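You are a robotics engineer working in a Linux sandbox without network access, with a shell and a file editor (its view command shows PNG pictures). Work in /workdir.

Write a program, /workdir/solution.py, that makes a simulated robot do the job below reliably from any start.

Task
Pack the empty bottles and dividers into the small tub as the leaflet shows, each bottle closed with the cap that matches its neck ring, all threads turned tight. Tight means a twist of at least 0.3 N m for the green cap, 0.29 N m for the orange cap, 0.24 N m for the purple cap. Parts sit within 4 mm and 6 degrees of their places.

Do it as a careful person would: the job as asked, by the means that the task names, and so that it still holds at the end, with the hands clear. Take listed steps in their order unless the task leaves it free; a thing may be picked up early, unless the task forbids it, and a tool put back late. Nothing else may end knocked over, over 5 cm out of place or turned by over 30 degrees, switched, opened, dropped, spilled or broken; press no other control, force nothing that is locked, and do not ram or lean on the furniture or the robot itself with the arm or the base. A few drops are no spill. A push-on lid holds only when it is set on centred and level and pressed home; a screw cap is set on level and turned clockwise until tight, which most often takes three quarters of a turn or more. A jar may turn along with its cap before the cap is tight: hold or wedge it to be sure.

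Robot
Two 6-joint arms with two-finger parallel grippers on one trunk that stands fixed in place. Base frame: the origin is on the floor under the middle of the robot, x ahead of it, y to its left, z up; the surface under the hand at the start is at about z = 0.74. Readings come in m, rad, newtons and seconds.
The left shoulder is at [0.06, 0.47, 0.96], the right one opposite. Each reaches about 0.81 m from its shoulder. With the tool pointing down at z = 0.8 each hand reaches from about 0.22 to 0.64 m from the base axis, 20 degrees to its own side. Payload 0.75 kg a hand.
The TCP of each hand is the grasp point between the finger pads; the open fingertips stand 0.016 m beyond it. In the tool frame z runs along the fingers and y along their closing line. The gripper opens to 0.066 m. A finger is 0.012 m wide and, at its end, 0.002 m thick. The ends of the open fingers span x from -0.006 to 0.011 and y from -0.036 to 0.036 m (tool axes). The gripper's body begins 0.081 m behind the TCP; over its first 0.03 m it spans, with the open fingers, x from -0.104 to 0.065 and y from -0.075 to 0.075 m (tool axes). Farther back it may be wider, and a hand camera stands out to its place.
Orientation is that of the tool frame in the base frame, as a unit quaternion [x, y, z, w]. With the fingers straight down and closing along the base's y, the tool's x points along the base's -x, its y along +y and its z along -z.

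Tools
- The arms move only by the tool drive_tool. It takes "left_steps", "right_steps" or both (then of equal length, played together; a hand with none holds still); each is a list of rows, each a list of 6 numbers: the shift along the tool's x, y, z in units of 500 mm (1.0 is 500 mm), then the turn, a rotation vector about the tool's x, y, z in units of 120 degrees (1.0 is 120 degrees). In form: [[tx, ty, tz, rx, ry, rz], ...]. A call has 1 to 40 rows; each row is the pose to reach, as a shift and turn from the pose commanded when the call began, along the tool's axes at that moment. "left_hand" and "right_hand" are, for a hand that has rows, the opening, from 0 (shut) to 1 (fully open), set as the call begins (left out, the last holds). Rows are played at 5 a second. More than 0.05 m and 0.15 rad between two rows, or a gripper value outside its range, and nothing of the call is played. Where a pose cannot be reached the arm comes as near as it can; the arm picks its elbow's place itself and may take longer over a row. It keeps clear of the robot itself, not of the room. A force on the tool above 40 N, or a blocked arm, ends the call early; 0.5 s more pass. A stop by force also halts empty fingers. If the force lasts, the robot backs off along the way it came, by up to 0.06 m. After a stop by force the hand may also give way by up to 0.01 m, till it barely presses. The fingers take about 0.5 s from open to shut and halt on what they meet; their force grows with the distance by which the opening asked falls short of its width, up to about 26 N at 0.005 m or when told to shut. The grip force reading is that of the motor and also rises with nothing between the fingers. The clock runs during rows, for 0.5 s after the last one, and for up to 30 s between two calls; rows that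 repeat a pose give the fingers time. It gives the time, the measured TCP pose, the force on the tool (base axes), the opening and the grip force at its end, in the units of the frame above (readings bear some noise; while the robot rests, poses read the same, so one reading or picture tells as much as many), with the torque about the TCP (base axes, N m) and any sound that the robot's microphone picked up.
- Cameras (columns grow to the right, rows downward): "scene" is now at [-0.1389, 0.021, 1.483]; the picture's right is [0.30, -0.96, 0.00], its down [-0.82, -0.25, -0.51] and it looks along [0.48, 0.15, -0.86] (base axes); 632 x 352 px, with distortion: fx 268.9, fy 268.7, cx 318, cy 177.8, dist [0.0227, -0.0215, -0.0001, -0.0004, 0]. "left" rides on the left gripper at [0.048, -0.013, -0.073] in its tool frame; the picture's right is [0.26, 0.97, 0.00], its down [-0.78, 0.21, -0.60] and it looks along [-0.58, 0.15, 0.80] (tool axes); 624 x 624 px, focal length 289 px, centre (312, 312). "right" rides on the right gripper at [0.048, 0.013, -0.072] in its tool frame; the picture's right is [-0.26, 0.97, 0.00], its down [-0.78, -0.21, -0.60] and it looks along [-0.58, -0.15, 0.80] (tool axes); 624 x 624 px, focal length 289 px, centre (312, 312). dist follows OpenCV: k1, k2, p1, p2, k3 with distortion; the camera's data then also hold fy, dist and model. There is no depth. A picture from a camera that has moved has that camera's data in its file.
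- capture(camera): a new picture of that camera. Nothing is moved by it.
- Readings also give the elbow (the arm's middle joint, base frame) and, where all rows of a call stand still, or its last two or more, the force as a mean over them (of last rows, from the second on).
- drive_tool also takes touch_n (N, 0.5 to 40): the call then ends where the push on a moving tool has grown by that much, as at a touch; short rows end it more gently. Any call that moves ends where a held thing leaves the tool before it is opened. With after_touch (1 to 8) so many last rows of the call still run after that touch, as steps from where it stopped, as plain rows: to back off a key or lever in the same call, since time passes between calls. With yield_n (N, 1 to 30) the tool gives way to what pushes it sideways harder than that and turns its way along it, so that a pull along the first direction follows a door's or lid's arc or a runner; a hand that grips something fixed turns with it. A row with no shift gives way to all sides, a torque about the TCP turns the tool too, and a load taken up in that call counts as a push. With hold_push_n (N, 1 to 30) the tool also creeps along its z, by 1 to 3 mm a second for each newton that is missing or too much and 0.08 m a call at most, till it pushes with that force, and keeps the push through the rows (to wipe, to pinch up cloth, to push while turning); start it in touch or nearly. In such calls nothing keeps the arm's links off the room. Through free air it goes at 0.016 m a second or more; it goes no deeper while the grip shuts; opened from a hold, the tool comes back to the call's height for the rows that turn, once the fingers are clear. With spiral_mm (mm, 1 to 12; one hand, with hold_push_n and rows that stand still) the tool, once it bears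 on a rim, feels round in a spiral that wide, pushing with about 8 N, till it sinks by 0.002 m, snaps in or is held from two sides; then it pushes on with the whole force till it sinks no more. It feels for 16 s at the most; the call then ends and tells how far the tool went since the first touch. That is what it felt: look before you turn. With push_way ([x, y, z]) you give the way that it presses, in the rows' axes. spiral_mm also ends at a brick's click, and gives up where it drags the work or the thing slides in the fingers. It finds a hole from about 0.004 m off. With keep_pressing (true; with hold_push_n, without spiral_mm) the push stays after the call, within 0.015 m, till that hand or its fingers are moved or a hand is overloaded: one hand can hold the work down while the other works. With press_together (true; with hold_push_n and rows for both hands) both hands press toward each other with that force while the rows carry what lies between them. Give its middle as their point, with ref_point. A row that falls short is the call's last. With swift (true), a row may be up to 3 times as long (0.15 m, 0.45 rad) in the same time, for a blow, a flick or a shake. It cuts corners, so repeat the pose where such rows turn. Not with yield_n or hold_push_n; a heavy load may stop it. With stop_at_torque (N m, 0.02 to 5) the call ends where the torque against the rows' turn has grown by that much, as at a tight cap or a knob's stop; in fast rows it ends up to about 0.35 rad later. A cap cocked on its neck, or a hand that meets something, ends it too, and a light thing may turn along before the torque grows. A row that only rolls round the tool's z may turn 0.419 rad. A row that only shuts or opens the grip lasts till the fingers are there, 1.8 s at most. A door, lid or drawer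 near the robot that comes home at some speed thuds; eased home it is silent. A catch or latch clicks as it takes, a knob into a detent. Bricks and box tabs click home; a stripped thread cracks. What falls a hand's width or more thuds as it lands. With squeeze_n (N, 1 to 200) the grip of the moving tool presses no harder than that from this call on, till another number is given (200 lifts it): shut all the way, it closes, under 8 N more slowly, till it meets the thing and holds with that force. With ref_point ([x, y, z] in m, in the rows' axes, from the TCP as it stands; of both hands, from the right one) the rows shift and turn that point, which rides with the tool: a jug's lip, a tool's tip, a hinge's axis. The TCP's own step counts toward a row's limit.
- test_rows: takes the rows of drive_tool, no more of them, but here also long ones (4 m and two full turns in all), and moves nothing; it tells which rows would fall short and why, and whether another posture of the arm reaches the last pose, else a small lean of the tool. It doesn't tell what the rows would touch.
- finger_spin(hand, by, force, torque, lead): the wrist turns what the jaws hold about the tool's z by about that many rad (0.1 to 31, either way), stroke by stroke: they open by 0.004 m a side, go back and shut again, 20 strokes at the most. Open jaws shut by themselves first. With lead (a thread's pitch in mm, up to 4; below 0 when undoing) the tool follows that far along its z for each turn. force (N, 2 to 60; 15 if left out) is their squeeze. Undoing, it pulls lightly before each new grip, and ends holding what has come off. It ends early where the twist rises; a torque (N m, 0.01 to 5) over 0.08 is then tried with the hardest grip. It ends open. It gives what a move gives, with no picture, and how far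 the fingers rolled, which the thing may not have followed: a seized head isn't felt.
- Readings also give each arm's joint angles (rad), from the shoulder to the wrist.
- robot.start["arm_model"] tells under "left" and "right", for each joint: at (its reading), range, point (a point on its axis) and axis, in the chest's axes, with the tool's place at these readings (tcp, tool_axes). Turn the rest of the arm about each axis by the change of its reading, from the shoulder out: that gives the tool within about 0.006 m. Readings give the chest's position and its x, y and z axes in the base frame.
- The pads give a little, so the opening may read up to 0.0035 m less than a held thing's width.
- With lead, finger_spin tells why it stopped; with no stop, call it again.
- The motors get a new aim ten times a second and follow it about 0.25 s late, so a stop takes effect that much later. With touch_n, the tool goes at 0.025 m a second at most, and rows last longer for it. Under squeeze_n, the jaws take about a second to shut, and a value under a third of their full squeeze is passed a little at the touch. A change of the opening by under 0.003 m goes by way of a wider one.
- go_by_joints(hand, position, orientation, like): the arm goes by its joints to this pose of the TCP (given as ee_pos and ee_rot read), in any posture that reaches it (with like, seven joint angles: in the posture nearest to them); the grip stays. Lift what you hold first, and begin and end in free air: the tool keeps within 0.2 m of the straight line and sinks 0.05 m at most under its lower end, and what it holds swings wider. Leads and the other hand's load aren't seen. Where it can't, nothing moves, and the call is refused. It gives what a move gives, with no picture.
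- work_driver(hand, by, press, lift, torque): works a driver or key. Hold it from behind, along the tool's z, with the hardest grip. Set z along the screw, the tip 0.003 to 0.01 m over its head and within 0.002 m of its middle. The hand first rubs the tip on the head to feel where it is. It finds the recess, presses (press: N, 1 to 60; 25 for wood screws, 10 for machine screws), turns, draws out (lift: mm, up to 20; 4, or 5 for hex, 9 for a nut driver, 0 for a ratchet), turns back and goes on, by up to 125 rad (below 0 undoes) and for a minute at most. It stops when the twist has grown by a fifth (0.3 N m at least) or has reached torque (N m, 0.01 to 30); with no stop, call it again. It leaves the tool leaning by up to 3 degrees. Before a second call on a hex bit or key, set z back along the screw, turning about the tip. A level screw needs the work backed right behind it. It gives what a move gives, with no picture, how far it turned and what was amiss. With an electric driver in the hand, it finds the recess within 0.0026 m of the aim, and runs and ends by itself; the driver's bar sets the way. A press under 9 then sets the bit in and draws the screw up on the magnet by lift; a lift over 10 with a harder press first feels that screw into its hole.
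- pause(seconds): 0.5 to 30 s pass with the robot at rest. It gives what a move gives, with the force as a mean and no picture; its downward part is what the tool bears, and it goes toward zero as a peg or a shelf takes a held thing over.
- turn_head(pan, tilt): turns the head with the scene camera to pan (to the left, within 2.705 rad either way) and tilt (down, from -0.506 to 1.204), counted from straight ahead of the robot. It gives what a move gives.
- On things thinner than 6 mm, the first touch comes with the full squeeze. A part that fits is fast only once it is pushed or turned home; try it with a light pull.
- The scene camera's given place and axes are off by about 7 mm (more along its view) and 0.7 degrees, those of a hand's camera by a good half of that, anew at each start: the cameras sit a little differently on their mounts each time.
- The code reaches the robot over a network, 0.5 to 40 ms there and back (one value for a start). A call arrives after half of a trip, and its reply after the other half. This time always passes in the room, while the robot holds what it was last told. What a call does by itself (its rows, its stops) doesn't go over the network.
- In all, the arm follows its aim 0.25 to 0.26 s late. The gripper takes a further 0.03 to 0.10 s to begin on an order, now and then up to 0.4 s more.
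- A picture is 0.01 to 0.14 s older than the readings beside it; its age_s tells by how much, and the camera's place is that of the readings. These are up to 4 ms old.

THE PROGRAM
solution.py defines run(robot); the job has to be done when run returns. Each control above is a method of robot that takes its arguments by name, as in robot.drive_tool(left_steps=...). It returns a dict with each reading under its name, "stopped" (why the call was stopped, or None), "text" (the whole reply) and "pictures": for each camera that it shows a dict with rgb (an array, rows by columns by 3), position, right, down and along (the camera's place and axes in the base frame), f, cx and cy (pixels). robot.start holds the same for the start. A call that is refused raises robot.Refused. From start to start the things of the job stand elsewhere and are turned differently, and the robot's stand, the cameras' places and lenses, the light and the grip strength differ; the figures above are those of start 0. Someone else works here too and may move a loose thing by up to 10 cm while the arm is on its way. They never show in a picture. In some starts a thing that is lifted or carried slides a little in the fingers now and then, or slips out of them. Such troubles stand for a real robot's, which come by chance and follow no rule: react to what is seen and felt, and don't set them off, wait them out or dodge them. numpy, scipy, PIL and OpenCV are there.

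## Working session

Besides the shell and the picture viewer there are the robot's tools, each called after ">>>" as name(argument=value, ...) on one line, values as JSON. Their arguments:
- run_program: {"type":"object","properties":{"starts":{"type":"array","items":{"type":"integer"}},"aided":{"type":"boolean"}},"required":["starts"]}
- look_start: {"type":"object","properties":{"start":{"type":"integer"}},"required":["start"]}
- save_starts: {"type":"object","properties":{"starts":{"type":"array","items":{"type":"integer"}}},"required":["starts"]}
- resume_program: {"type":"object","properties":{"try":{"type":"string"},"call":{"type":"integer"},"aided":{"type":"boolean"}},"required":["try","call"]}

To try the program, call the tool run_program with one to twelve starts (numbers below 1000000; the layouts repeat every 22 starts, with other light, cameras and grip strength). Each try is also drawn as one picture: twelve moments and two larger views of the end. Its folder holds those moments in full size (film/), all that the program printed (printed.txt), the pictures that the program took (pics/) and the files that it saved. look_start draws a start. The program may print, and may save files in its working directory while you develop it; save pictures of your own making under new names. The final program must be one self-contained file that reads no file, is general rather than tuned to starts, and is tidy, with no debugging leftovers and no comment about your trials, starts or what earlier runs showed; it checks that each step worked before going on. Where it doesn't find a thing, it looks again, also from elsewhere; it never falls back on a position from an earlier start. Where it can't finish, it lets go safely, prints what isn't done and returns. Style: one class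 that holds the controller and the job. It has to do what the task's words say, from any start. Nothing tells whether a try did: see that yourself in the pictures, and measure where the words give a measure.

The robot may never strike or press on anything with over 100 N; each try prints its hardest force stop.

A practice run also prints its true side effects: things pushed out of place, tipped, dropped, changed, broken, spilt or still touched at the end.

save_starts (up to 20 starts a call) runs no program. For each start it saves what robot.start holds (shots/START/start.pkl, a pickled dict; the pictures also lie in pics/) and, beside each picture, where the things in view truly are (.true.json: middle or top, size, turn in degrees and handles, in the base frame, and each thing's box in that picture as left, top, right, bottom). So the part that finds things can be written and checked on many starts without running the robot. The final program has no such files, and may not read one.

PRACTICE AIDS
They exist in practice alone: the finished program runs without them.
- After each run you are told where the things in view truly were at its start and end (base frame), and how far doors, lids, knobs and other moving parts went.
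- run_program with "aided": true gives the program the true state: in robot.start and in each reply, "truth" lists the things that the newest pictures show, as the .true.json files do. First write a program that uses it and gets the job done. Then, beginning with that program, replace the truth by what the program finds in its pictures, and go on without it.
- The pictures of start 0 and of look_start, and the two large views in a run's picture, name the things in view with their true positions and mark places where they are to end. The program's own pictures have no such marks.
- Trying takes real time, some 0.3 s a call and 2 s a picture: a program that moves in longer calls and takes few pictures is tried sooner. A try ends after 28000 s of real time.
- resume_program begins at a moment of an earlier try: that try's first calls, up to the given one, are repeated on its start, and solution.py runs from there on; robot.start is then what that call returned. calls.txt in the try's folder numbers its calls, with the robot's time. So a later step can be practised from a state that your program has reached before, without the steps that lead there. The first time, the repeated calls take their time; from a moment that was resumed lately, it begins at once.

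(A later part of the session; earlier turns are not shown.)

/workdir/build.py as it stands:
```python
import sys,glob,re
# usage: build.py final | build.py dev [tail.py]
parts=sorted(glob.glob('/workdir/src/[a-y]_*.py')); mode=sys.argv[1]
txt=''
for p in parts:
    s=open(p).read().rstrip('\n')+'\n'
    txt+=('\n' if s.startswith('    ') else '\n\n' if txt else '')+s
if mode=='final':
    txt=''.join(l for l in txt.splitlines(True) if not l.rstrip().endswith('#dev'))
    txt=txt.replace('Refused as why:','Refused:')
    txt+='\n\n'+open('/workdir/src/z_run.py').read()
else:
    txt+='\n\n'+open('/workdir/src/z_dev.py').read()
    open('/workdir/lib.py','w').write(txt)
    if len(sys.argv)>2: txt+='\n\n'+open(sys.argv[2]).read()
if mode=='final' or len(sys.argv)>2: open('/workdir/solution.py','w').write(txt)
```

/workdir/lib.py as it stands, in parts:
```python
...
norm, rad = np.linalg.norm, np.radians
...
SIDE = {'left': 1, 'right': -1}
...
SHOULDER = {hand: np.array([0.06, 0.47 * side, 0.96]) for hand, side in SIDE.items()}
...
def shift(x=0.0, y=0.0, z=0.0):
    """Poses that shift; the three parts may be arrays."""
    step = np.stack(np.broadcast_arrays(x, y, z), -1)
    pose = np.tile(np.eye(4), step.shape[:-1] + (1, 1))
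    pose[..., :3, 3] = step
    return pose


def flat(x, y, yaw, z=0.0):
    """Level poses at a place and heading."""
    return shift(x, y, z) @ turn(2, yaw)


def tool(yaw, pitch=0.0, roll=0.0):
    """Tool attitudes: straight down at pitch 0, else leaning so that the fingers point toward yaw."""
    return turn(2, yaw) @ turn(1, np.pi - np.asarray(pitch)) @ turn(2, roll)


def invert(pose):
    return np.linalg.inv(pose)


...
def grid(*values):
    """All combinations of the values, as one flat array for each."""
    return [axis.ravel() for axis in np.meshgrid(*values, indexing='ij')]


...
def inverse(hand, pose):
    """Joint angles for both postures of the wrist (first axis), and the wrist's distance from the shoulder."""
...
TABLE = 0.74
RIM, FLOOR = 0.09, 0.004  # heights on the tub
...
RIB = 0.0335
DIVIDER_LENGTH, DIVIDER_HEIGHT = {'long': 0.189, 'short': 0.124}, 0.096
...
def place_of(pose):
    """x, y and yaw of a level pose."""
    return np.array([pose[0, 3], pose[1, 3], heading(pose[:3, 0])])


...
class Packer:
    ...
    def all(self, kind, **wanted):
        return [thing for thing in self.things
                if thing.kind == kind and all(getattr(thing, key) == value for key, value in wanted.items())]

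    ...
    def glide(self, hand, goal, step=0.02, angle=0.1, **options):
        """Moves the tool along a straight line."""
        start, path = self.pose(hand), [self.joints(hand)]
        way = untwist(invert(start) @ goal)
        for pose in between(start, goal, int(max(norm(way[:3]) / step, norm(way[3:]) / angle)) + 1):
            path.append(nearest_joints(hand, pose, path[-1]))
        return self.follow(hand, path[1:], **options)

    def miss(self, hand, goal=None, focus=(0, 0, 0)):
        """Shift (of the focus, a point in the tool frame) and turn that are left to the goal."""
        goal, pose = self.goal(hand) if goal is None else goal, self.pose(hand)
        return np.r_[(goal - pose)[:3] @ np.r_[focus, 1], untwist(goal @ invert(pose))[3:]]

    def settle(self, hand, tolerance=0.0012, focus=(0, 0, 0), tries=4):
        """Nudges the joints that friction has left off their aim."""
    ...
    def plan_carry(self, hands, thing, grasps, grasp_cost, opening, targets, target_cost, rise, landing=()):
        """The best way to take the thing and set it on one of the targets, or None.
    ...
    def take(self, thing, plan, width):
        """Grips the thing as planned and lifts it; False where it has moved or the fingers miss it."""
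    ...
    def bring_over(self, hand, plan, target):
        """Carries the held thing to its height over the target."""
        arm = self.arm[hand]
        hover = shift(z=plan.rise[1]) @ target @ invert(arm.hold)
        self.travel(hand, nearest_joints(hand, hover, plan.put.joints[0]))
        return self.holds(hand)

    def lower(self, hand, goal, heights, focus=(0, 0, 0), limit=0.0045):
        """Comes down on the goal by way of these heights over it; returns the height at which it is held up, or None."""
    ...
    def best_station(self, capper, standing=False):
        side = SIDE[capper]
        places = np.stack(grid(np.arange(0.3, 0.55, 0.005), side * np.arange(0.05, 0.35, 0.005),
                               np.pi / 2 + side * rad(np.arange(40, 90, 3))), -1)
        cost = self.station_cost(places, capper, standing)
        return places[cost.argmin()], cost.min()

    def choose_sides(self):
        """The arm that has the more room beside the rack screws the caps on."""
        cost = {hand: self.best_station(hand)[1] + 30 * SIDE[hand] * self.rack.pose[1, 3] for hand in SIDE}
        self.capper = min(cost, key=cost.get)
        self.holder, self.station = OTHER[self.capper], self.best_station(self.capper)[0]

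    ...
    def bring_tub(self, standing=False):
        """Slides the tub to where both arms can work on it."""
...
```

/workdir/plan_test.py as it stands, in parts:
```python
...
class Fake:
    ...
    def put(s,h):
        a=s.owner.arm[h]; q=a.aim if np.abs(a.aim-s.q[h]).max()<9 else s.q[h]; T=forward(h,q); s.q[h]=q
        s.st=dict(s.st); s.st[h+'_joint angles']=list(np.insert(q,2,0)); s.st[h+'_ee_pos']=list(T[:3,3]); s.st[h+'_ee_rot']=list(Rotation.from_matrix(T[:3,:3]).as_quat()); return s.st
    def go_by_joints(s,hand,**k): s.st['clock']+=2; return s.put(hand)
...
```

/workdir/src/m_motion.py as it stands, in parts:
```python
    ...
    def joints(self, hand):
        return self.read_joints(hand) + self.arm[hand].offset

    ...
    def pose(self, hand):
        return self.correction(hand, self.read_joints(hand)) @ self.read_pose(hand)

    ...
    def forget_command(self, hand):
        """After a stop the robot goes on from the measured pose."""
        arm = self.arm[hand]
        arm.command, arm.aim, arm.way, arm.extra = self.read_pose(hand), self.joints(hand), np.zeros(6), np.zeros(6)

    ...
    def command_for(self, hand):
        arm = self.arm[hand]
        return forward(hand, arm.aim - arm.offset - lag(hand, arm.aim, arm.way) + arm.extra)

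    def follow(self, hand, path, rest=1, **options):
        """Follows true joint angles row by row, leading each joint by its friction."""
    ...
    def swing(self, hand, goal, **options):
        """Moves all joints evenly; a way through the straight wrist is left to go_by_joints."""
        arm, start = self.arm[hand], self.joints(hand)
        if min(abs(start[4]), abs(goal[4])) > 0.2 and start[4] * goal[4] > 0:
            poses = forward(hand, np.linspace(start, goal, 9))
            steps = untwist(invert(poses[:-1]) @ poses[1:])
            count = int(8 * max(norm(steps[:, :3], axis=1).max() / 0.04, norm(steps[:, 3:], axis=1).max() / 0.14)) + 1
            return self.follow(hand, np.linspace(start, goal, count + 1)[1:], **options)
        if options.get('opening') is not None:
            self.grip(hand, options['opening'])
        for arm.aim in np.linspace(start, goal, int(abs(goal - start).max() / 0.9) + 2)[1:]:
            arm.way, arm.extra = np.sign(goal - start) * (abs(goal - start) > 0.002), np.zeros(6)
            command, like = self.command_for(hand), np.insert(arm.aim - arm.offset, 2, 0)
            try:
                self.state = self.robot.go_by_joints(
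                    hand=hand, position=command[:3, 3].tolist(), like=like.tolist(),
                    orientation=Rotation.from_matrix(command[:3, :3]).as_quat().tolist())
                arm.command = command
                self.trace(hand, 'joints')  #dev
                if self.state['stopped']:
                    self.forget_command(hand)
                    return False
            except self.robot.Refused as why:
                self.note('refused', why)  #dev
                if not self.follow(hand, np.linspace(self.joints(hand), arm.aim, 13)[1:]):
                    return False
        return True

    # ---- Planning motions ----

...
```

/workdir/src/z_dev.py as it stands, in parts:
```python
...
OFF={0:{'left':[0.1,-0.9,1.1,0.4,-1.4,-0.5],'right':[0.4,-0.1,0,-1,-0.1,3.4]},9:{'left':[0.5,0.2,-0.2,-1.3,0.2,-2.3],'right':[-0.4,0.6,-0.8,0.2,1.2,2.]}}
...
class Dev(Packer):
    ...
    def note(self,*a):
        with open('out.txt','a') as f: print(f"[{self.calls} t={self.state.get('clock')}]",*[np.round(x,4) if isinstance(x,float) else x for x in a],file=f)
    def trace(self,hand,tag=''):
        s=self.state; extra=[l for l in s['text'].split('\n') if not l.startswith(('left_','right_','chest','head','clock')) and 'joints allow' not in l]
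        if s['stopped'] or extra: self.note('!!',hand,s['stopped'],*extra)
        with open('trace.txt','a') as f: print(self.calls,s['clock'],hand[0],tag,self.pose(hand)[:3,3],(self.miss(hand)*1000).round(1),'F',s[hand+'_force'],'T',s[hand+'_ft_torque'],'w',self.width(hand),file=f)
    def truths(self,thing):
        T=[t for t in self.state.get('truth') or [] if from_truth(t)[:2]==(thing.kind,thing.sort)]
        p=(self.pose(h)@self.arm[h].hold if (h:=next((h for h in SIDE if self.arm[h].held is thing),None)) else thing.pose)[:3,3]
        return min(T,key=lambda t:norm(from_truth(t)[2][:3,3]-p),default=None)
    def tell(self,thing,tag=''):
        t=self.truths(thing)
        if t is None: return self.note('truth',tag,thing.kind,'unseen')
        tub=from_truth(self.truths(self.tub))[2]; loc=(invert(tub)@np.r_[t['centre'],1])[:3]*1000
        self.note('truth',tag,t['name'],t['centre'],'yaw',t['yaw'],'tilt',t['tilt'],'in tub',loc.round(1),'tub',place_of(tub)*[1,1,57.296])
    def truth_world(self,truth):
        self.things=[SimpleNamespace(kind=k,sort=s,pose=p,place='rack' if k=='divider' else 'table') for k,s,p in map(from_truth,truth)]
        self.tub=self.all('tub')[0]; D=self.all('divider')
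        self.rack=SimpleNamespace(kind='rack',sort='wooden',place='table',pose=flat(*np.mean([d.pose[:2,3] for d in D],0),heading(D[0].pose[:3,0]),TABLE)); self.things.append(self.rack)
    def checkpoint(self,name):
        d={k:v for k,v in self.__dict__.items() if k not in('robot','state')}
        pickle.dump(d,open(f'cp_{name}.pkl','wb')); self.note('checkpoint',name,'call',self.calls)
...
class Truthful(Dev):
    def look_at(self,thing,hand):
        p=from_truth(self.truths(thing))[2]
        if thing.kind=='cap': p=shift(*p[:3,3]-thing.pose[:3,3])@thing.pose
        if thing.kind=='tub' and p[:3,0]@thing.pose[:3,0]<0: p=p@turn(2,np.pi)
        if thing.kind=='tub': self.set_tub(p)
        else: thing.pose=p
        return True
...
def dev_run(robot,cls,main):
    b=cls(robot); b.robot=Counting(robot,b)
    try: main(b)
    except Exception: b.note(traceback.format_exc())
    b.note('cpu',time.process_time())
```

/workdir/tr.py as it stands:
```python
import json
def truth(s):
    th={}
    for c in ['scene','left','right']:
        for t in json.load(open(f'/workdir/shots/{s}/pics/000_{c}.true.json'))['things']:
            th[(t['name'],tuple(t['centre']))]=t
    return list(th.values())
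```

```bash
cd /workdir && cat runs/015_start0/out.txt | cut -c1-200; cut -c1-170 runs/015_start9/trace.txt
```

```text
[0 t=0.0] 17
[0 t=0.0] right [ 0.375  -0.175   0.4538]
[0 t=0.0] aside bottle orange [ 0.483  -0.188   3.1067] [ 0.6    -0.485   2.7925] 3.4857
[9 t=16.5] take bottle orange width 0.0499 miss [ 0.6871  0.8694  2.7209  2.6743 -1.0996 -5.732 ]
[15 t=28.6] aside bottle purple [ 0.522 -0.071  0.   ] [ 0.4    -0.455  -2.4435] 5.5941
[24 t=43.6] take bottle purple width 0.0508 miss [-0.425  -0.3439 -0.2418  1.5533  0.5507 -4.8291]
[30 t=56.9] aside cap purple [ 0.358  -0.283  -1.5882] [ 0.46   -0.5    -1.5708] 8.1002
[38 t=67.9] take cap purple width 0.0298 miss [-0.5288  1.3339  0.495   0.8395  2.2545 -9.0481]
[44 t=79.4] aside cap green [ 0.326  -0.209  -1.5359] [ 0.3   -0.455  0.   ] 8.2113
[55 t=94.0] take cap green width 0.0302 miss [ 0.2328  1.6761  1.3599  7.5512 -4.0115  4.1482]
[60 t=105.8] aside cap orange [ 0.306  -0.049  -1.6232] [ 0.3  -0.38  0.  ] 10.1159
[67 t=117.5] take cap orange width 0.0302 miss [ -2.7986  -2.5921  -8.9602 -18.3077  16.759   -1.2784]
[72 t=129.7] drag right 19 19 [0.526  0.101  1.4312] [ 0.375  -0.175   0.4538] 8.567
[80 t=141.8] pinch 0.0026 [ -3.2592  -4.0421 -15.415  -23.8718  17.9845   2.2319]
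[85 t=155.2] truth  small tub [0.374, -0.169, 0.785] yaw 27.0 tilt 0 in tub [ 0.  0. 45.] tub [ 0.374  -0.169  27.0001]
[85 t=155.2] truth  long divider [0.393, 0.102, 0.796] yaw -103.0 tilt 0 in tub [140.  232.8  56. ] tub [ 0.374  -0.169  27.0001]
[85 t=155.2] truth  short divider [0.323, 0.117, 0.796] yaw -103.0 tilt 0 in tub [ 84.4 278.   56. ] tub [ 0.374  -0.169  27.0001]
[85 t=155.2] truth  short divider [0.358, 0.11, 0.796] yaw -103.0 tilt 0 in tub [112.4 255.9  56. ] tub [ 0.374  -0.169  27.0001]
[85 t=155.2] truth  small lime bottle [0.494, 0.287, 0.767] yaw 95.0 tilt 90 in tub [313.9 351.8  27. ] tub [ 0.374  -0.169  27.0001]
[85 t=155.2] truth  small lime bottle [0.571, -0.322, 0.767] yaw 89.0 tilt 90 in tub [ 106.1 -225.8   27. ] tub [ 0.374  -0.169  27.0001]
[85 t=155.2] truth  small peach bottle [0.601, -0.482, 0.767] yaw -110.0 tilt 90 in tub [  60.2 -381.9   27. ] tub [ 0.374  -0.169  27.0001]
[85 t=155.2] truth  small peach bottle [0.53, 0.51, 0.767] yaw -90.0 tilt 90 in tub [447.3 534.2  27. ] tub [ 0.374  -0.169  27.0001]
[85 t=155.2] truth  small cherry bottle [0.533, 0.383, 0.767] yaw 90.0 tilt 90 in tub [392.3 419.7  27. ] tub [ 0.374  -0.169  27.0001]
[85 t=155.2] truth  small cherry bottle [0.406, -0.446, 0.767] yaw -50.0 tilt 90 in tub [ -97.2 -261.3   27. ] tub [ 0.374  -0.169  27.0001]
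[85 t=155.2] truth  green cap [0.303, -0.446, 0.747] yaw 0.0 tilt 0 in tub [-189.  -214.6    7. ] tub [ 0.374  -0.169  27.0001]
[85 t=155.2] truth  green cap [0.363, 0.238, 0.747] yaw -87.0 tilt 0 in tub [175.  367.6   7. ] tub [ 0.374  -0.169  27.0001]
[85 t=155.2] truth  orange cap [0.303, 0.454, 0.747] yaw -90.0 tilt 0 in tub [219.6 587.3   7. ] tub [ 0.374  -0.169  27.0001]
[85 t=155.2] truth  orange cap [0.304, -0.375, 0.747] yaw 0.0 tilt 0 in tub [-155.9 -151.8    7. ] tub [ 0.374  -0.169  27.0001]
[85 t=155.2] truth  purple cap [0.466, -0.49, 0.747] yaw -91.0 tilt 0 in tub [ -63.8 -327.8    7. ] tub [ 0.374  -0.169  27.0001]
[85 t=155.2] truth  purple cap [0.329, 0.388, 0.747] yaw -91.0 tilt 0 in tub [212.8 516.7   7. ] tub [ 0.374  -0.169  27.0001]
[85 t=155.2] checkpoint tub call 85
[85 t=155.2] cpu 5.0143
1 4.1 l  [0.2713 0.5004 1.0395] [-1.3 -0.4  0.5 13.7  7.7  2.3] F [7.8, 0.2, 4.9] T [0.03, 0.37, 0.02] w 0.066
2 5.5 r  [ 0.4131 -0.1218  1.0208] [ -0.2   0.6 -13.1 -21.   13.5  -0.5] F [12.9, 13.4, 4.1] T [-0.09, 0.23, -0.04] w 0.066
3 7.6 r  [ 0.5011 -0.1255  0.8366] [ 0.  -0.4 -7.8 -8.3 -0.1 -1.1] F [-9.8, -7.4, 2.6] T [-0.12, 0.3, -0.11] w 0.066
4 9.0 r  [ 0.5136 -0.122   0.8088] [ -4.3  -2.9 -10.9 -19.5  11.4   1.6] F [-13.4, -11.4, 2.1] T [-0.14, 0.32, -0.14] w 0.066
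5 9.9 r  [ 0.5134 -0.1233  0.8023] [-4.1 -1.5 -4.4 -7.  12.4 -0.6] F [3.4, 2.8, 4.0] T [-0.17, 0.29, -0.13] w 0.066
6 10.9 r  [ 0.5106 -0.125   0.7981] [-1.3  0.2 -0.2  0.   5.  -3.9] F [3.8, 3.1, 3.3] T [-0.13, 0.06, -0.01] w 0.066
7 12.4 r  [ 0.5207 -0.1205  0.7823] [ -4.2  -3.5 -11.4 -17.5  15.7   0.1] F [-13.7, -11.1, 3.4] T [-0.23, 0.23, -0.05] w 0.066
8 13.4 r  [ 0.5191 -0.1218  0.7741] [ -2.6  -2.2  -3.2 -10.7   8.2  -1.1] F [3.0, 3.6, 4.2] T [-0.13, 0.11, -0.03] w 0.066
9 14.3 r  [ 0.5148 -0.126   0.7683] [  1.7   2.1   2.6   6.3 -12.8   5.1] F [-4.9, -4.2, 2.2] T [0.09, -0.14, 0.02] w 0.066
10 15.8 r  [ 0.515  -0.126   0.7681] [  1.5   2.    2.8   6.2 -10.9   5.1] F [-7.8, -5.9, 3.0] T [0.15, -0.26, 0.05] w 0.0504
11 18.0 r  [ 0.5163 -0.1223  0.8712] [ -1.3  -3.7 -13.2 -24.1   9.7   0.1] F [-1.8, -2.1, -7.3] T [0.14, -0.25, 0.01] w 0.0504
12 21.1 r  [ 0.5518 -0.297   0.9347] [  0.6  -0.5  -9.3 -21.1  14.4   1. ] F [18.2, 8.2, 0.1] T [0.07, -0.27, 0.04] w 0.0504
13 24.2 r  [ 0.5561 -0.453   0.844 ] [ -1.2  -2.5  -5.9 -23.1   5.3  -0.4] F [-18.3, -1.5, -0.3] T [0.0, -0.21, 0.07] w 0.0504
14 26.6 r  [ 0.557  -0.4522  0.7727] [ -2.   -3.3  -4.2 -14.8   7.   -0.5] F [-2.0, -0.5, 2.9] T [0.07, 0.33, 0.01] w 0.0504
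15 28.1 r  [ 0.5574 -0.4519  0.7722] [ -2.4  -3.6  -3.7 -15.6  10.9  -0.6] F [-4.1, -0.7, 2.4] T [0.02, -0.25, 0.08] w 0.066
16 29.8 r  [ 0.5703 -0.4453  0.844 ] [ -2.9  -3.4  -8.1 -15.3  13.3  -1.5] F [-4.6, -1.4, -7.5] T [-0.09, -0.35, 0.03] w 0.066
17 32.3 r  [ 0.455  -0.3098  0.9043] [ -3.6  -4.4  -9.  -24.8  20.3   7.3] F [13.5, 5.4, -0.3] T [-0.18, 0.19, -0.04] w 0.0499
18 34.3 r  [ 0.3077 -0.2546  0.8264] [ -3.7  -5.4  -7.9 -26.   18.4   5.8] F [10.3, 7.5, -3.3] T [-0.25, 0.18, 0.05] w 0.0499
19 35.8 r  [ 0.3082 -0.2557  0.7925] [ -4.2  -4.3  -6.  -18.9  16.3   4.6] F [1.2, 0.4, 4.2] T [-0.06, 0.12, -0.05] w 0.0499
20 36.8 r  [ 0.3048 -0.2576  0.7874] [-0.8 -2.4 -0.9 -9.7  0.8  4.6] F [2.2, 3.6, 4.5] T [-0.06, 0.01, 0.01] w 0.0499
21 37.7 r  [ 0.305  -0.2592  0.7869] [-1.  -0.8 -0.4 -3.5  2.9 -2.6] F [2.9, 1.6, 2.6] T [0.18, -0.12, -0.06] w 0.0499
22 39.3 r  [ 0.3073 -0.2553  0.7649] [ -3.3  -4.7  -6.4 -19.6  10.8   4.7] F [2.5, 0.5, 4.6] T [-0.22, 0.23, 0.02] w 0.0499
23 40.2 r  [ 0.3043 -0.2579  0.7597] [-0.3 -2.1 -1.2 -8.2 -0.7  4.7] F [2.6, 3.3, 4.0] T [-0.09, 0.15, -0.08] w 0.0499
24 41.2 r  [ 0.3043 -0.2591  0.7584] [-0.3 -0.9  0.1 -3.7  0.3 -3.6] F [2.6, 2.0, 3.7] T [-0.02, 0.06, -0.02] w 0.0499
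25 42.8 r  [ 0.3038 -0.2596  0.7582] [ 0.2 -0.4  0.3 -0.9 -0.1 -3.6] F [0.2, 0.2, 2.9] T [0.17, -0.17, 0.0] w 0.0301
26 44.9 r  [ 0.306  -0.2564  0.856 ] [ -2.2  -3.2  -7.9 -17.6  11.7   2.1] F [-1.7, -1.2, -9.5] T [0.17, -0.23, 0.0] w 0.0301
27 47.3 r  [ 0.3199 -0.4964  0.8313] [ -4.8  -3.2  -3.2 -17.8  22.9  -0.5] F [10.9, -0.9, -3.3] T [-0.02, 0.31, 0.01] w 0.0301
28 49.6 r  [ 0.3188 -0.4934  0.7606] [ -3.7  -6.2  -1.9 -22.9  13.5  -4.4] F [2.4, 0.0, 5.6] T [0.05, 0.31, 0.02] w 0.0301
29 51.2 r  [ 0.3184 -0.4934  0.7603] [ -3.3  -6.2  -1.6 -21.7  11.9  -4.5] F [-0.9, 0.6, 4.9] T [-0.01, -0.05, 0.01] w 0.0501
30 52.9 r  [ 0.3197 -0.4918  0.8282] [ -1.9  -2.6  -3.  -18.9  16.5  -0.6] F [-2.2, 1.1, -10.1] T [-0.02, -0.34, -0.03] w 0.0501
31 56.9 r  [ 0.2964 -0.1128  0.8274] [ -1.4  -5.2  -8.9 -14.2   8.7  -3.1] F [-6.6, -11.5, 1.1] T [0.12, -0.01, -0.04] w 0.0501
32 58.4 r  [ 0.2981 -0.1124  0.7949] [ -3.1  -5.6  -8.4 -16.7  13.9   2.9] F [0.2, 0.6, 4.9] T [-0.23, 0.21, -0.05] w 0.0501
33 59.4 r  [ 0.2963 -0.1183  0.7871] [-1.3  0.3 -0.6 -3.1  3.6  1. ] F [1.7, 3.6, 4.1] T [-0.31, 0.15, 0.02] w 0.0501
34 60.9 r  [ 0.2981 -0.1133  0.7675] [ -3.1  -4.7  -9.  -21.1  13.1   3.6] F [1.1, 1.2, 4.6] T [-0.29, 0.14, 0.04] w 0.0501
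35 61.9 r  [ 0.2948 -0.1177  0.7581] [ 0.2 -0.3  0.4 -1.  -3.3  5.5] F [-2.2, -2.8, 2.5] T [0.22, -0.21, -0.02] w 0.0501
36 63.4 r  [ 0.2945 -0.1175  0.7579] [ 0.5 -0.5  0.6 -3.5 -4.6  4.9] F [0.7, 1.5, 4.4] T [-0.12, -0.03, -0.01] w 0.0301
37 65.8 r  [ 0.2972 -0.1158  0.8587] [ -2.7  -1.6 -10.7 -17.7  11.1   6.3] F [-2.0, -1.7, -8.3] T [0.24, -0.19, -0.06] w 0.0301
38 69.1 r  [ 0.3788 -0.4953  0.8331] [ -4.4  -4.3  -5.1 -15.9  20.5  -0.5] F [11.8, -0.8, -2.7] T [0.11, 0.31, -0.1] w 0.0299
39 71.5 r  [ 0.377  -0.4956  0.7602] [ -2.6  -4.   -1.8 -21.7   5.5   1.8] F [-1.7, 0.1, 5.4] T [0.0, 0.36, 0.03] w 0.0299
40 73.0 r  [ 0.3771 -0.4956  0.7601] [ -2.8  -4.   -1.7 -21.7   5.5   1.8] F [-0.6, -0.3, 4.8] T [0.0, 0.31, 0.04] w 0.0499
41 74.7 r  [ 0.3803 -0.4933  0.8292] [ -3.2  -3.4  -4.2 -15.7  14.1   3.4] F [-3.3, 0.3, -9.0] T [0.02, -0.3, -0.04] w 0.0499
42 78.8 r  [ 0.4963 -0.0519  0.8966] [  0.   -1.2 -12.7 -16.4   8.2   0.6] F [-15.1, -17.3, -2.6] T [0.27, -0.1, 0.11] w 0.0239
43 80.3 r  [ 0.5096 -0.0493  0.8655] [ -2.4  -2.1 -11.6 -19.4  12.2   4.2] F [-16.1, -15.4, 0.3] T [-0.15, 0.23, -0.1] w 0.0239
44 81.2 r  [ 0.5092 -0.0505  0.8562] [-2.1 -0.9 -2.3 -8.2  5.   2.1] F [-2.3, -3.1, 2.9] T [0.24, -0.14, 0.05] w 0.0239
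45 82.2 r  [ 0.508  -0.0498  0.8553] [-0.9 -1.6 -1.4 -5.8  5.3  0.6] F [2.2, 1.5, 3.1] T [0.03, 0.07, -0.06] w 0.0239
46 83.1 r  [ 0.5062 -0.0509  0.8517] [ 0.9 -0.5  2.2  1.1  2.  -2.3] F [-5.0, -5.9, 2.2] T [0.13, -0.16, 0.06] w 0.0239
47 84.7 r  [ 0.5184 -0.0478  0.8395] [ -1.8  -2.  -11.9 -16.8  12.5   0.7] F [-17.1, -16.2, 2.0] T [-0.28, 0.19, -0.1] w 0.0239
48 86.2 r  [ 0.5193 -0.0474  0.8399] [ -2.7  -2.5 -12.3 -20.8  12.1  -0.1] F [-18.0, -18.4, 0.5] T [0.1, -0.13, 0.11] w 0.0025
49 93.2 r  [ 0.3435 -0.2476  0.8413] [ -6.5  -5.8 -13.7 -36.   34.1   0.3] F [10.7, 6.5, 1.8] T [-0.34, 0.36, -0.08] w 0.0025
50 94.1 r  [ 0.3431 -0.2479  0.8411] [ -6.1  -5.6 -13.5 -33.9  32.7   2.5] F [6.1, 2.6, 8.1] T [0.16, -0.03, 0.02] w 0.0025
51 95.1 r  [ 0.3426 -0.2479  0.8409] [ -5.6  -5.5 -13.3 -33.3  32.6  -1.4] F [0.3, -1.5, 26.6] T [0.08, -0.13, -0.09] w 0.0025
52 96.6 r  [ 0.3327 -0.2559  0.8229] [  4.3   2.4   4.7   5.6 -18.8   3.6] F [3.0, 1.9, 5.6] T [0.04, 0.06, 0.05] w 0.0246
53 98.3 r  [ 0.3214 -0.2594  0.8923] [ -1.7  -3.   -6.9 -19.3  10.7  -2. ] F [-0.2, -0.6, -9.3] T [0.19, -0.23, 0.05] w 0.0246
```

View /workdir/runs/015_start0/film.png

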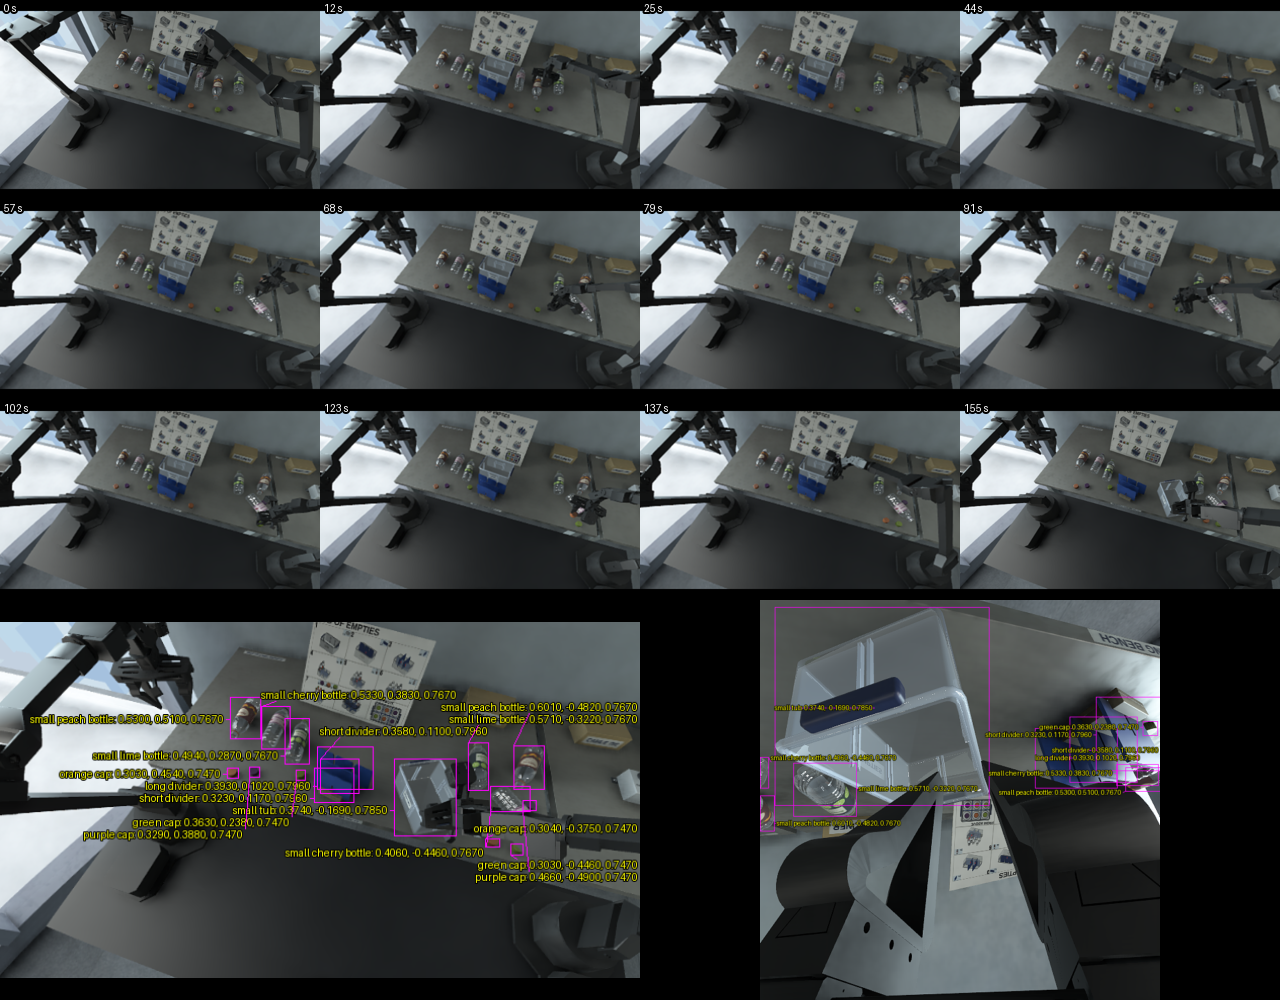

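```bash
cd /workdir && tail -40 runs/014_start0/solution.py | cut -c1-220; head -3 runs/015_start9/calls.txt | cut -c1-400; grep -c joints runs/015_start0/trace.txt
```

```text
        s.r['truth']=r.get('truth')
        return pic
    def save(s): pickle.dump(s.log,open('log.pkl','wb')); pickle.dump(s.calls,open('calls.pkl','wb'))
OFF0={'left':[0.1,-0.9,1.1,0.4,-1.4,-0.5],'right':[0.4,-0.1,0,-1,-0.1,3.4]}
def run(robot):
    b=Bot(robot,OFF0)
    try: main(robot,b)
    finally: b.save()
import os
def main(robot,b):
    say(os.getcwd(),os.cpu_count(),os.path.exists('/workdir/NOTES.md'))
    rng=np.random.default_rng(1); L=[]
    for h in SIDE: b.jump(h,[0.35,0.35*SIDE[h],1.02],ori(0,10))
    def drive(Q,hold=1):
        a={}
        for h in SIDE:
            p0,R0=fk(h,b.qc[h]); C=Q[h]+[Q[h][-1]]*hold
            a[h+'_steps']=[list(R0.T@(p-p0)/0.5)+list(rv(R0.T@R)/rad(120)) for p,R in [fk(h,q) for q in C]]
        q0={h:b.qm(h) for h in SIDE}; t=b.r['clock']
        b.r=robot.drive_tool(**a)
        for h in SIDE:
            L.append(dict(h=h,c0=b.qc[h],c=Q[h][-1],m0=q0[h],m=b.qm(h),n=len(Q[h]),hold=hold,dt=b.r['clock']-t,st=b.r['stopped'],text=b.r['text'],F=b.r[h+'_force'])); b.qc[h]=Q[h][-1]
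            if b.r['stopped']: b.qc[h]=b.qm(h)
    for k in range(45):
        T={}
        for h in SIDE:
            while True:
                p=np.array([rng.uniform(0.28,0.58),SIDE[h]*rng.uniform(0.22,0.55),rng.uniform(0.95,1.05)])
                if k%3: p=fk(h,b.qc[h])[0]+rng.normal(0,0.025,3); R=fk(h,b.qc[h])[1]@rm(rng.normal(0,0.06,3))
                else: R=ori(radial(h,p)+rng.uniform(-35,35),rng.uniform(0,80),rng.uniform(-40,40))
                S=ik(h,p,R)
                if not S or p[2]<0.93: continue
                q=min(S,key=lambda q:abs(q-b.qc[h]).sum())
                if norm(fk(h,q,True)[3]-SH[h])<0.58 and abs(q-b.qc[h]).max()<1.3: T[h]=q; break
        n=int(max(abs(T[h]-b.qc[h]).sum() for h in SIDE)/0.09)+2; n=min(n,38)
        drive({h:[b.qc[h]+(T[h]-b.qc[h])*(i+1)/n for i in range(n)] for h in SIDE},hold=k%2)
    pickle.dump(L,open('lag.pkl','wb'))
    b.jump('right',[0.33,-0.12,1.08],ori(90,55))
    for roll,g in((0,1),(90,1),(90,0.3),(0,0.3),(-90,0.3)):
        b.jump('left',[0.33,0.08,1.03],ori(-90,0,roll)); b.grip('left',g); b.cap('right'); b.cap('left')
1 4.1 s drive_tool
2 5.5 s drive_tool
3 7.6 s drive_tool
0
```

```bash
cd /workdir && python3 - <<'EOF'
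import re
p='src/m_motion.py'; s=open(p).read()
old=s[s.index("        for arm.aim in np.linspace(start, goal, int(abs(goal - start).max() / 0.9)"):s.index("    # ---- Planning motions ----")]
new='''        return all(self.jump(hand, joints) for joints in np.linspace(start, goal, int(abs(goal - start).max() / 0.9) + 2)[1:])

    def jump(self, hand, goal):
        """Goes by the joints; this also pins down the pose that the robot takes as commanded."""
        arm, start = self.arm[hand], self.joints(hand)
        arm.aim, arm.way, arm.extra = goal, np.sign(goal - start) * (abs(goal - start) > 0.02), np.zeros(6)
        command = self.command_for(hand)
        try:
            self.state = self.robot.go_by_joints(
                hand=hand, position=command[:3, 3].tolist(), like=np.insert(goal - arm.offset, 2, 0).tolist(),
                orientation=Rotation.from_matrix(command[:3, :3]).as_quat().tolist())
        except self.robot.Refused as why:
            self.note('refused', why)  #dev
            return self.follow(hand, np.linspace(start, goal, 13)[1:])
        arm.command = command
        self.trace(hand, 'joints')  #dev
        if self.state['stopped']:
            self.forget_command(hand)
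        return not self.state['stopped']

'''
s=s.replace(old,new).replace("        arm, start = self.arm[hand], self.joints(hand)\n        if min(abs(start[4])","        start = self.joints(hand)\n        if min(abs(start[4])")
open(p,'w').write(s)
EOF
cat > src/r_dividers.py <<'EOF'
    # ---- Dividers ----

    @staticmethod
    def divider_grasps(sort):
        """Pinches of the top edge; a short divider's middle is left free for the long one that it crosses."""
        along, pitch, roll = grid([0] if sort == 'long' else [-0.024, 0.024], rad(np.arange(-50, 51, 10)), [0, np.pi])
        grasps = shift(along, 0, DIVIDER_HEIGHT / 2 - 0.016) @ tool(0, pitch, roll) @ shift(z=-0.012)
        return grasps[:, None], (pitch / 0.6) ** 2

    def divider_targets(self, slot):
        """Both ways round in the slot: 0 is the long one, -1 and 1 are the short ones."""
        return self.tub.pose @ flat(slot * RIB, 0, abs(slot) * np.pi / 2 + np.array([0, np.pi]), FLOOR + DIVIDER_HEIGHT / 2)

    def plan_divider(self, divider, slot):
        return self.plan_carry(SIDE, divider, *self.divider_grasps(divider.sort), 0.022, self.divider_targets(slot), 0, (0.115, 0.11))
EOF
cat >> src/z_dev.py <<'EOF'
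def which_start():
    return int(os.getcwd().rstrip('/').split('start')[-1].split('_')[0])
def aided_begin(b):
    s=which_start()
    for h in SIDE:
        b.arm[h].offset=rad(np.array(OFF[s][h])); b.forget_command(h); b.jump(h,b.joints(h)-[0,0.08,0,0,0,0])
    b.truth_world(b.state['truth']); b.edge={0:.245,9:.24}[s]; b.back=b.edge+0.48
EOF
cat > t/p1.py <<'EOF'
b.choose_sides()
b.tub.pose=flat(*b.best_station(b.capper,True)[0],TABLE)
b.things=[t for t in b.things if t.kind not in('cap','bottle')]
out=''
for d,slot in zip(sorted(b.all('divider'),key=lambda d:-d.pose[0,3]),(0,1,-1)):
    p=b.plan_divider(d,slot)
    if p is None: out+=' NONE'; continue
    g=p.grasp; out+=f' | {p.hand} pitch {np.degrees(np.arccos(-g[2,2])):.0f} cost {p.pick.cost:.1f} {p.put.cost:.1f}'
    d.pose=p.target; d.place='tub'
print(out)
EOF
python3 build.py dev && OMP_NUM_THREADS=1 python3 plan_test.py 'range(22)' "$(cat t/p1.py)" | paste - - | cut -c1-190
```

```text
 | right pitch 40 cost 5.5 2.1 | right pitch 30 cost 3.6 0.5 | right pitch 30 cost 1.3 0.6	0 right [ 0.375  -0.175   0.4538] calls 0 t 0 cpu 1 
 | right pitch 40 cost 6.7 3.8 | right pitch 30 cost 3.2 0.3 | right pitch 20 cost 0.9 0.4	1 right [ 0.415  -0.185   0.5061] calls 0 t 0 cpu 1 
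 | right pitch 30 cost 5.4 1.6 | right pitch 30 cost 3.6 0.5 | right pitch 30 cost 1.2 0.6	2 right [ 0.385  -0.175   0.4538] calls 0 t 0 cpu 1 
 | left pitch 20 cost 1.9 0.4 | left pitch 20 cost 1.5 0.5 | left pitch 20 cost 0.7 0.4	3 left [0.39   0.18   2.6878] calls 0 t 0 cpu 1 
 NONE | left pitch 40 cost 8.2 0.5 | left pitch 40 cost 1.9 0.4	4 left [0.38   0.175  2.6878] calls 0 t 0 cpu 1 
 NONE | right pitch 30 cost 6.3 0.3 | right pitch 30 cost 1.1 0.3	5 right [ 0.41   -0.195   0.5061] calls 0 t 0 cpu 0 
 NONE | left pitch 40 cost 6.5 0.4 | left pitch 30 cost 1.2 0.3	6 left [0.38   0.175  2.6878] calls 0 t 0 cpu 1 
 | left pitch 20 cost 1.7 0.4 | left pitch 10 cost 0.6 0.5 | left pitch 10 cost 0.4 0.4	7 left [0.37   0.18   2.6878] calls 0 t 0 cpu 1 
 | left pitch 30 cost 3.7 1.7 | left pitch 20 cost 1.6 0.4 | left pitch 20 cost 0.7 0.3	8 left [0.385  0.175  2.6878] calls 0 t 0 cpu 1 
 | right pitch 30 cost 5.9 1.2 | right pitch 20 cost 3.0 0.4 | right pitch 20 cost 0.9 0.5	9 right [ 0.37   -0.165   0.4538] calls 0 t 0 cpu 1 
 | right pitch 20 cost 2.7 0.5 | right pitch 20 cost 1.4 0.4 | right pitch 10 cost 0.5 0.4	10 right [ 0.37   -0.165   0.4538] calls 0 t 0 cpu 1 
 | right pitch 30 cost 5.2 0.5 | right pitch 20 cost 1.6 0.3 | right pitch 10 cost 0.4 0.3	11 right [ 0.385  -0.18    0.4538] calls 0 t 0 cpu 1 
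 | right pitch 30 cost 3.9 1.0 | right pitch 20 cost 1.4 0.3 | right pitch 10 cost 0.6 0.4	12 right [ 0.37   -0.165   0.4538] calls 0 t 0 cpu 1 
 | left pitch 10 cost 1.5 0.5 | left pitch 10 cost 0.6 0.4 | left pitch 10 cost 0.4 0.4	13 left [0.34   0.19   2.7402] calls 0 t 0 cpu 1 
 NONE | left pitch 40 cost 5.8 0.6 | left pitch 40 cost 1.9 0.5	14 left [0.41   0.185  2.6354] calls 0 t 0 cpu 1 
 | left pitch 30 cost 3.7 0.6 | left pitch 20 cost 1.8 0.5 | left pitch 20 cost 0.8 0.4	15 left [0.34   0.19   2.7402] calls 0 t 0 cpu 1 
 | right pitch 40 cost 7.4 1.9 | right pitch 30 cost 4.2 0.5 | right pitch 30 cost 1.3 0.5	16 right [ 0.37   -0.165   0.4538] calls 0 t 0 cpu 1 
 NONE | left pitch 40 cost 5.6 3.8 | right pitch 50 cost 2.8 2.1	17 right [ 0.385  -0.175   0.4538] calls 0 t 0 cpu 1 
 NONE | right pitch 40 cost 6.6 0.4 | right pitch 40 cost 2.1 0.4	18 right [ 0.405  -0.18    0.5061] calls 0 t 0 cpu 0 
 | left pitch 40 cost 5.2 1.7 | left pitch 30 cost 2.9 0.6 | left pitch 30 cost 1.3 0.5	19 left [0.37   0.165  2.6878] calls 0 t 0 cpu 1 
 | right pitch 40 cost 6.4 2.7 | right pitch 30 cost 3.6 0.4 | right pitch 30 cost 1.2 0.5	20 right [ 0.395  -0.18    0.4538] calls 0 t 0 cpu 1 
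 | left pitch 30 cost 3.7 0.5 | left pitch 10 cost 1.0 0.4 | left pitch 10 cost 0.4 0.2	21 left [0.375  0.18   2.6878] calls 0 t 0 cpu 1 
```

```bash
cd /workdir && cat > t/p2.py <<'EOF'
d=b.all('divider',sort='long')[0]
out=f'{place_of(d.pose)*[1,1,57.3]}'
for h in SIDE:
    G=b.divider_grasps('long')[0][:,0]; P=d.pose@G
    out+=f' {h} '+' '.join(f'{inverse(h,shift(z=z)@P)[1].min():.3f}' for z in (0,0.115))
    dd=d.pose[:2,3]-SHOULDER[h][:2]; out+=f' perp {abs(dd@d.pose[:2,1]):.3f}'
print(out)
EOF
OMP_NUM_THREADS=1 python3 plan_test.py '[0,1,4,5,6,14,17,18]' "$(cat t/p2.py)" | paste - - | cut -c1-110
```

```text
[   0.393     0.102  -103.0076] left 0.425 0.441 perp 0.407 right 0.509 0.523 perp 0.196	0 None None calls 0 t
[  0.458    0.032  -85.0063] left 0.473 0.488 perp 0.358 right 0.535 0.548 perp 0.440	1 None None calls 0 t 0 
[   0.386    -0.147  -104.0077] left 0.587 0.599 perp 0.466 right 0.331 0.352 perp 0.238	4 None None calls 0 t
[  0.448    0.025  -61.0045] left 0.433 0.449 perp 0.124 right 0.585 0.597 perp 0.579	5 None None calls 0 t 0 
[   0.394    -0.09   -117.0086] left 0.582 0.594 perp 0.552 right 0.351 0.371 perp 0.125	6 None None calls 0 t
[  0.443   -0.117  -79.0058] left 0.554 0.567 perp 0.264 right 0.457 0.472 perp 0.443	14 None None calls 0 t 0
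[  0.415    0.173  -90.0066] left 0.380 0.398 perp 0.355 right 0.598 0.609 perp 0.355	17 None None calls 0 t 0
[  0.457   0.084 -81.006] left 0.435 0.451 perp 0.332 right 0.577 0.590 perp 0.479	18 None None calls 0 t 0 cp
```

```bash
cd /workdir && cat >> src/z_dev.py <<'EOF'
def shot(b,cam,tag=''):
    r=b.robot.capture(camera=cam); p=r['pictures'][cam]
    if r.get('truth'): b.state=dict(b.state,truth=r['truth'])
    b.shots=getattr(b,'shots',0)+1
    pickle.dump(dict(cam=cam,tag=tag,pic=p,state={k:v for k,v in b.state.items() if k!='pictures'},hold={h:b.arm[h].hold if b.arm[h].held else None for h in SIDE}),open(f'shot{b.shots:03d}.pkl','wb'))
    b.note('shot',b.shots,cam,tag)
def true_hold(b,h):
    a=b.arm[h]; want=b.pose(h)@a.hold; t=b.truths(a.held); return t,(np.array(t['centre'])-want[:3,3])*1000
EOF
cat > t/x2.py <<'EOF'
def main(b):
    aided_begin(b); b.choose_sides(); b.bring_tub(True); b.checkpoint('tub')
    d=b.all('divider',sort='long')[0]
    plan=b.plan_divider(d,0); h=plan.hand; b.note(h,plan.grasp)
    b.take(d,plan,(0.001,0.006)); shot(b,h,'lifted'); b.note(true_hold(b,h)); b.bring_over(h,plan,plan.target); b.settle(h); shot(b,h,'hover'); shot(b,'scene')
    b.checkpoint('hover')
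    offs=[(0,0),(2,0),(-2,0),(3.5,0),(-3.5,0),(0,0)] if which_start()==0 else [(0,0),(0,2),(0,-2),(0,4),(0,-4),(0,0)]
    for dx,dy in offs:
        b.look_at(b.tub,h); T=b.divider_targets(0); T=T[np.argmax(T[:,:3,0]@plan.target[:3,0])]
        goal=shift(*b.tub.pose[:3,:3]@[dx/1000,dy/1000,0])@T@invert(b.arm[h].hold); focus=(b.arm[h].hold@[0,0,-0.048,1])[:3]
        b.glide(h,shift(z=0.094)@goal); e=b.settle(h,0.0008,focus,6); b.note('=== offset',dx,dy,'settled',e,b.miss(h,focus=focus)*1000); b.tell(d); b.note(true_hold(b,h)[1])
        for z in (0.076,0.055):
            r=b.lower(h,goal,[z],focus); b.tell(d); b.note(true_hold(b,h)[1])
        shot(b,h,f'{dx} {dy}')
        b.glide(h,shift(z=0.105)@goal,step=0.01)
def run(robot): dev_run(robot,Truthful,main)
EOF
python3 build.py dev t/x2.py
```

```text
(no output)
```

>>> run_program(starts=[0,9], aided=true)

```text
start 0: the program ran to its end; ended at 211 s after 132 calls; force stops 0; side effects: divider long is still touched; picture: runs/016_start0/film.png
truly, at the start (base frame, m): small tub middle [0.526, 0.101, 0.785], turned 82.0 degrees; long divider middle [0.393, 0.102, 0.796], turned -103.0 degrees; short divider middle [0.323, 0.117, 0.796], turned -103.0 degrees; short divider middle [0.358, 0.11, 0.796], turned -103.0 degrees; small lime bottle middle [0.494, 0.287, 0.767], turned 95.0 degrees; small lime bottle middle [0.571, -0.322, 0.767], turned 89.0 degrees; small peach bottle middle [0.483, -0.188, 0.767], turned -92.0 degrees; small peach bottle middle [0.53, 0.51, 0.767], turned -90.0 degrees; small cherry bottle middle [0.533, 0.383, 0.767], turned 90.0 degrees; small cherry bottle middle [0.522, -0.071, 0.767], turned 90.0 degrees; green cap middle [0.326, -0.209,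 0.747], turned -88.0 degrees; green cap middle [0.363, 0.238, 0.747], turned -87.0 degrees; orange cap middle [0.303, 0.454, 0.747], turned -90.0 degrees; orange cap middle [0.306, -0.049, 0.747], turned -93.0 degrees; purple cap middle [0.358, -0.283, 0.747], turned -91.0 degrees; purple cap middle [0.329, 0.388, 0.747], turned -91.0 degrees
truly, at the end (base frame, m): small tub middle [0.35, -0.187, 0.785], turned 27.0 degrees; long divider middle [0.342, -0.191, 0.899], turned -154.0 degrees; short divider middle [0.323, 0.117, 0.796], turned -103.0 degrees; short divider middle [0.358, 0.109, 0.796], turned -103.0 degrees; small lime bottle middle [0.494, 0.287, 0.767], turned 95.0 degrees; small lime bottle middle [0.571, -0.322, 0.767], turned 89.0 degrees; small peach bottle middle [0.598, -0.487, 0.767], turned -110.0 degrees; small peach bottle middle [0.53, 0.51, 0.767], turned -90.0 degrees; small cherry bottle middle [0.533, 0.383, 0.767], turned 90.0 degrees; small cherry bottle middle [0.398, -0.455, 0.767], turned -50.0 degrees; green cap middle [0.298, -0.457, 0.747], turned -90.0 degrees; green cap middle [0.363, 0.238, 0.747], turned -87.0 degrees; orange cap middle [0.303, 0.454, 0.747], turned -90.0 degrees; orange cap middle [0.338, -0.409, 0.747], turned -90.0 degrees; purple cap middle [0.468, -0.504, 0.747], turned -93.0 degrees; purple cap middle [0.329, 0.388, 0.747], turned -91.0 degrees

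start 9: the program ran to its end; ended at 163 s after 108 calls; force stops 0; side effects: divider long is still touched; picture: runs/016_start9/film.png
truly, at the start (base frame, m): small tub middle [0.574, 0.025, 0.785], turned 9.0 degrees; long divider middle [0.373, 0.09, 0.796], turned -88.0 degrees; short divider middle [0.301, 0.087, 0.796], turned -88.0 degrees; short divider middle [0.337, 0.088, 0.796], turned -88.0 degrees; small lime bottle middle [0.507, 0.222, 0.767], turned 91.0 degrees; small lime bottle middle [0.521, -0.353, 0.767], turned 90.0 degrees; small peach bottle middle [0.592, -0.265, 0.767], turned -88.0 degrees; small peach bottle middle [0.541, 0.432, 0.767], turned -92.0 degrees; small cherry bottle middle [0.534, 0.326, 0.767], turned 91.0 degrees; small cherry bottle middle [0.557, -0.119, 0.767], turned 97.0 degrees; green cap middle [0.304, -0.26, 0.747], turned -92.0 degrees; green cap middle [0.311, 0.206, 0.747], turned -86.0 degrees; orange cap middle [0.368, 0.363, 0.747], turned -86.0 degrees; orange cap middle [0.295, -0.118, 0.747], turned -95.0 degrees; purple cap middle [0.366, -0.343, 0.747], turned -90.0 degrees; purple cap middle [0.314, 0.316, 0.747], turned -84.0 degrees
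truly, at the end (base frame, m): small tub middle [0.386, -0.156, 0.785], turned 29.0 degrees; long divider middle [0.393, -0.152, 0.899], turned -152.0 degrees; short divider middle [0.301, 0.087, 0.796], turned -88.0 degrees; short divider middle [0.337, 0.088, 0.796], turned -88.0 degrees; small lime bottle middle [0.507, 0.222, 0.767], turned 91.0 degrees; small lime bottle middle [0.521, -0.353, 0.767], turned 90.0 degrees; small peach bottle middle [0.592, -0.265, 0.767], turned -88.0 degrees; small peach bottle middle [0.541, 0.432, 0.767], turned -92.0 degrees; small cherry bottle middle [0.534, 0.326, 0.767], turned 91.0 degrees; small cherry bottle middle [0.514, -0.467, 0.767], turned -70.0 degrees; green cap middle [0.319, -0.495, 0.747], turned -89.0 degrees; green cap middle [0.311, 0.206, 0.747], turned -86.0 degrees; orange cap middle [0.368, 0.363, 0.747], turned -86.0 degrees; orange cap middle [0.376, -0.496, 0.747], turned -91.0 degrees; purple cap middle [0.366, -0.343, 0.747], turned -90.0 degrees; purple cap middle [0.314, 0.316, 0.747], turned -84.0 degrees
```

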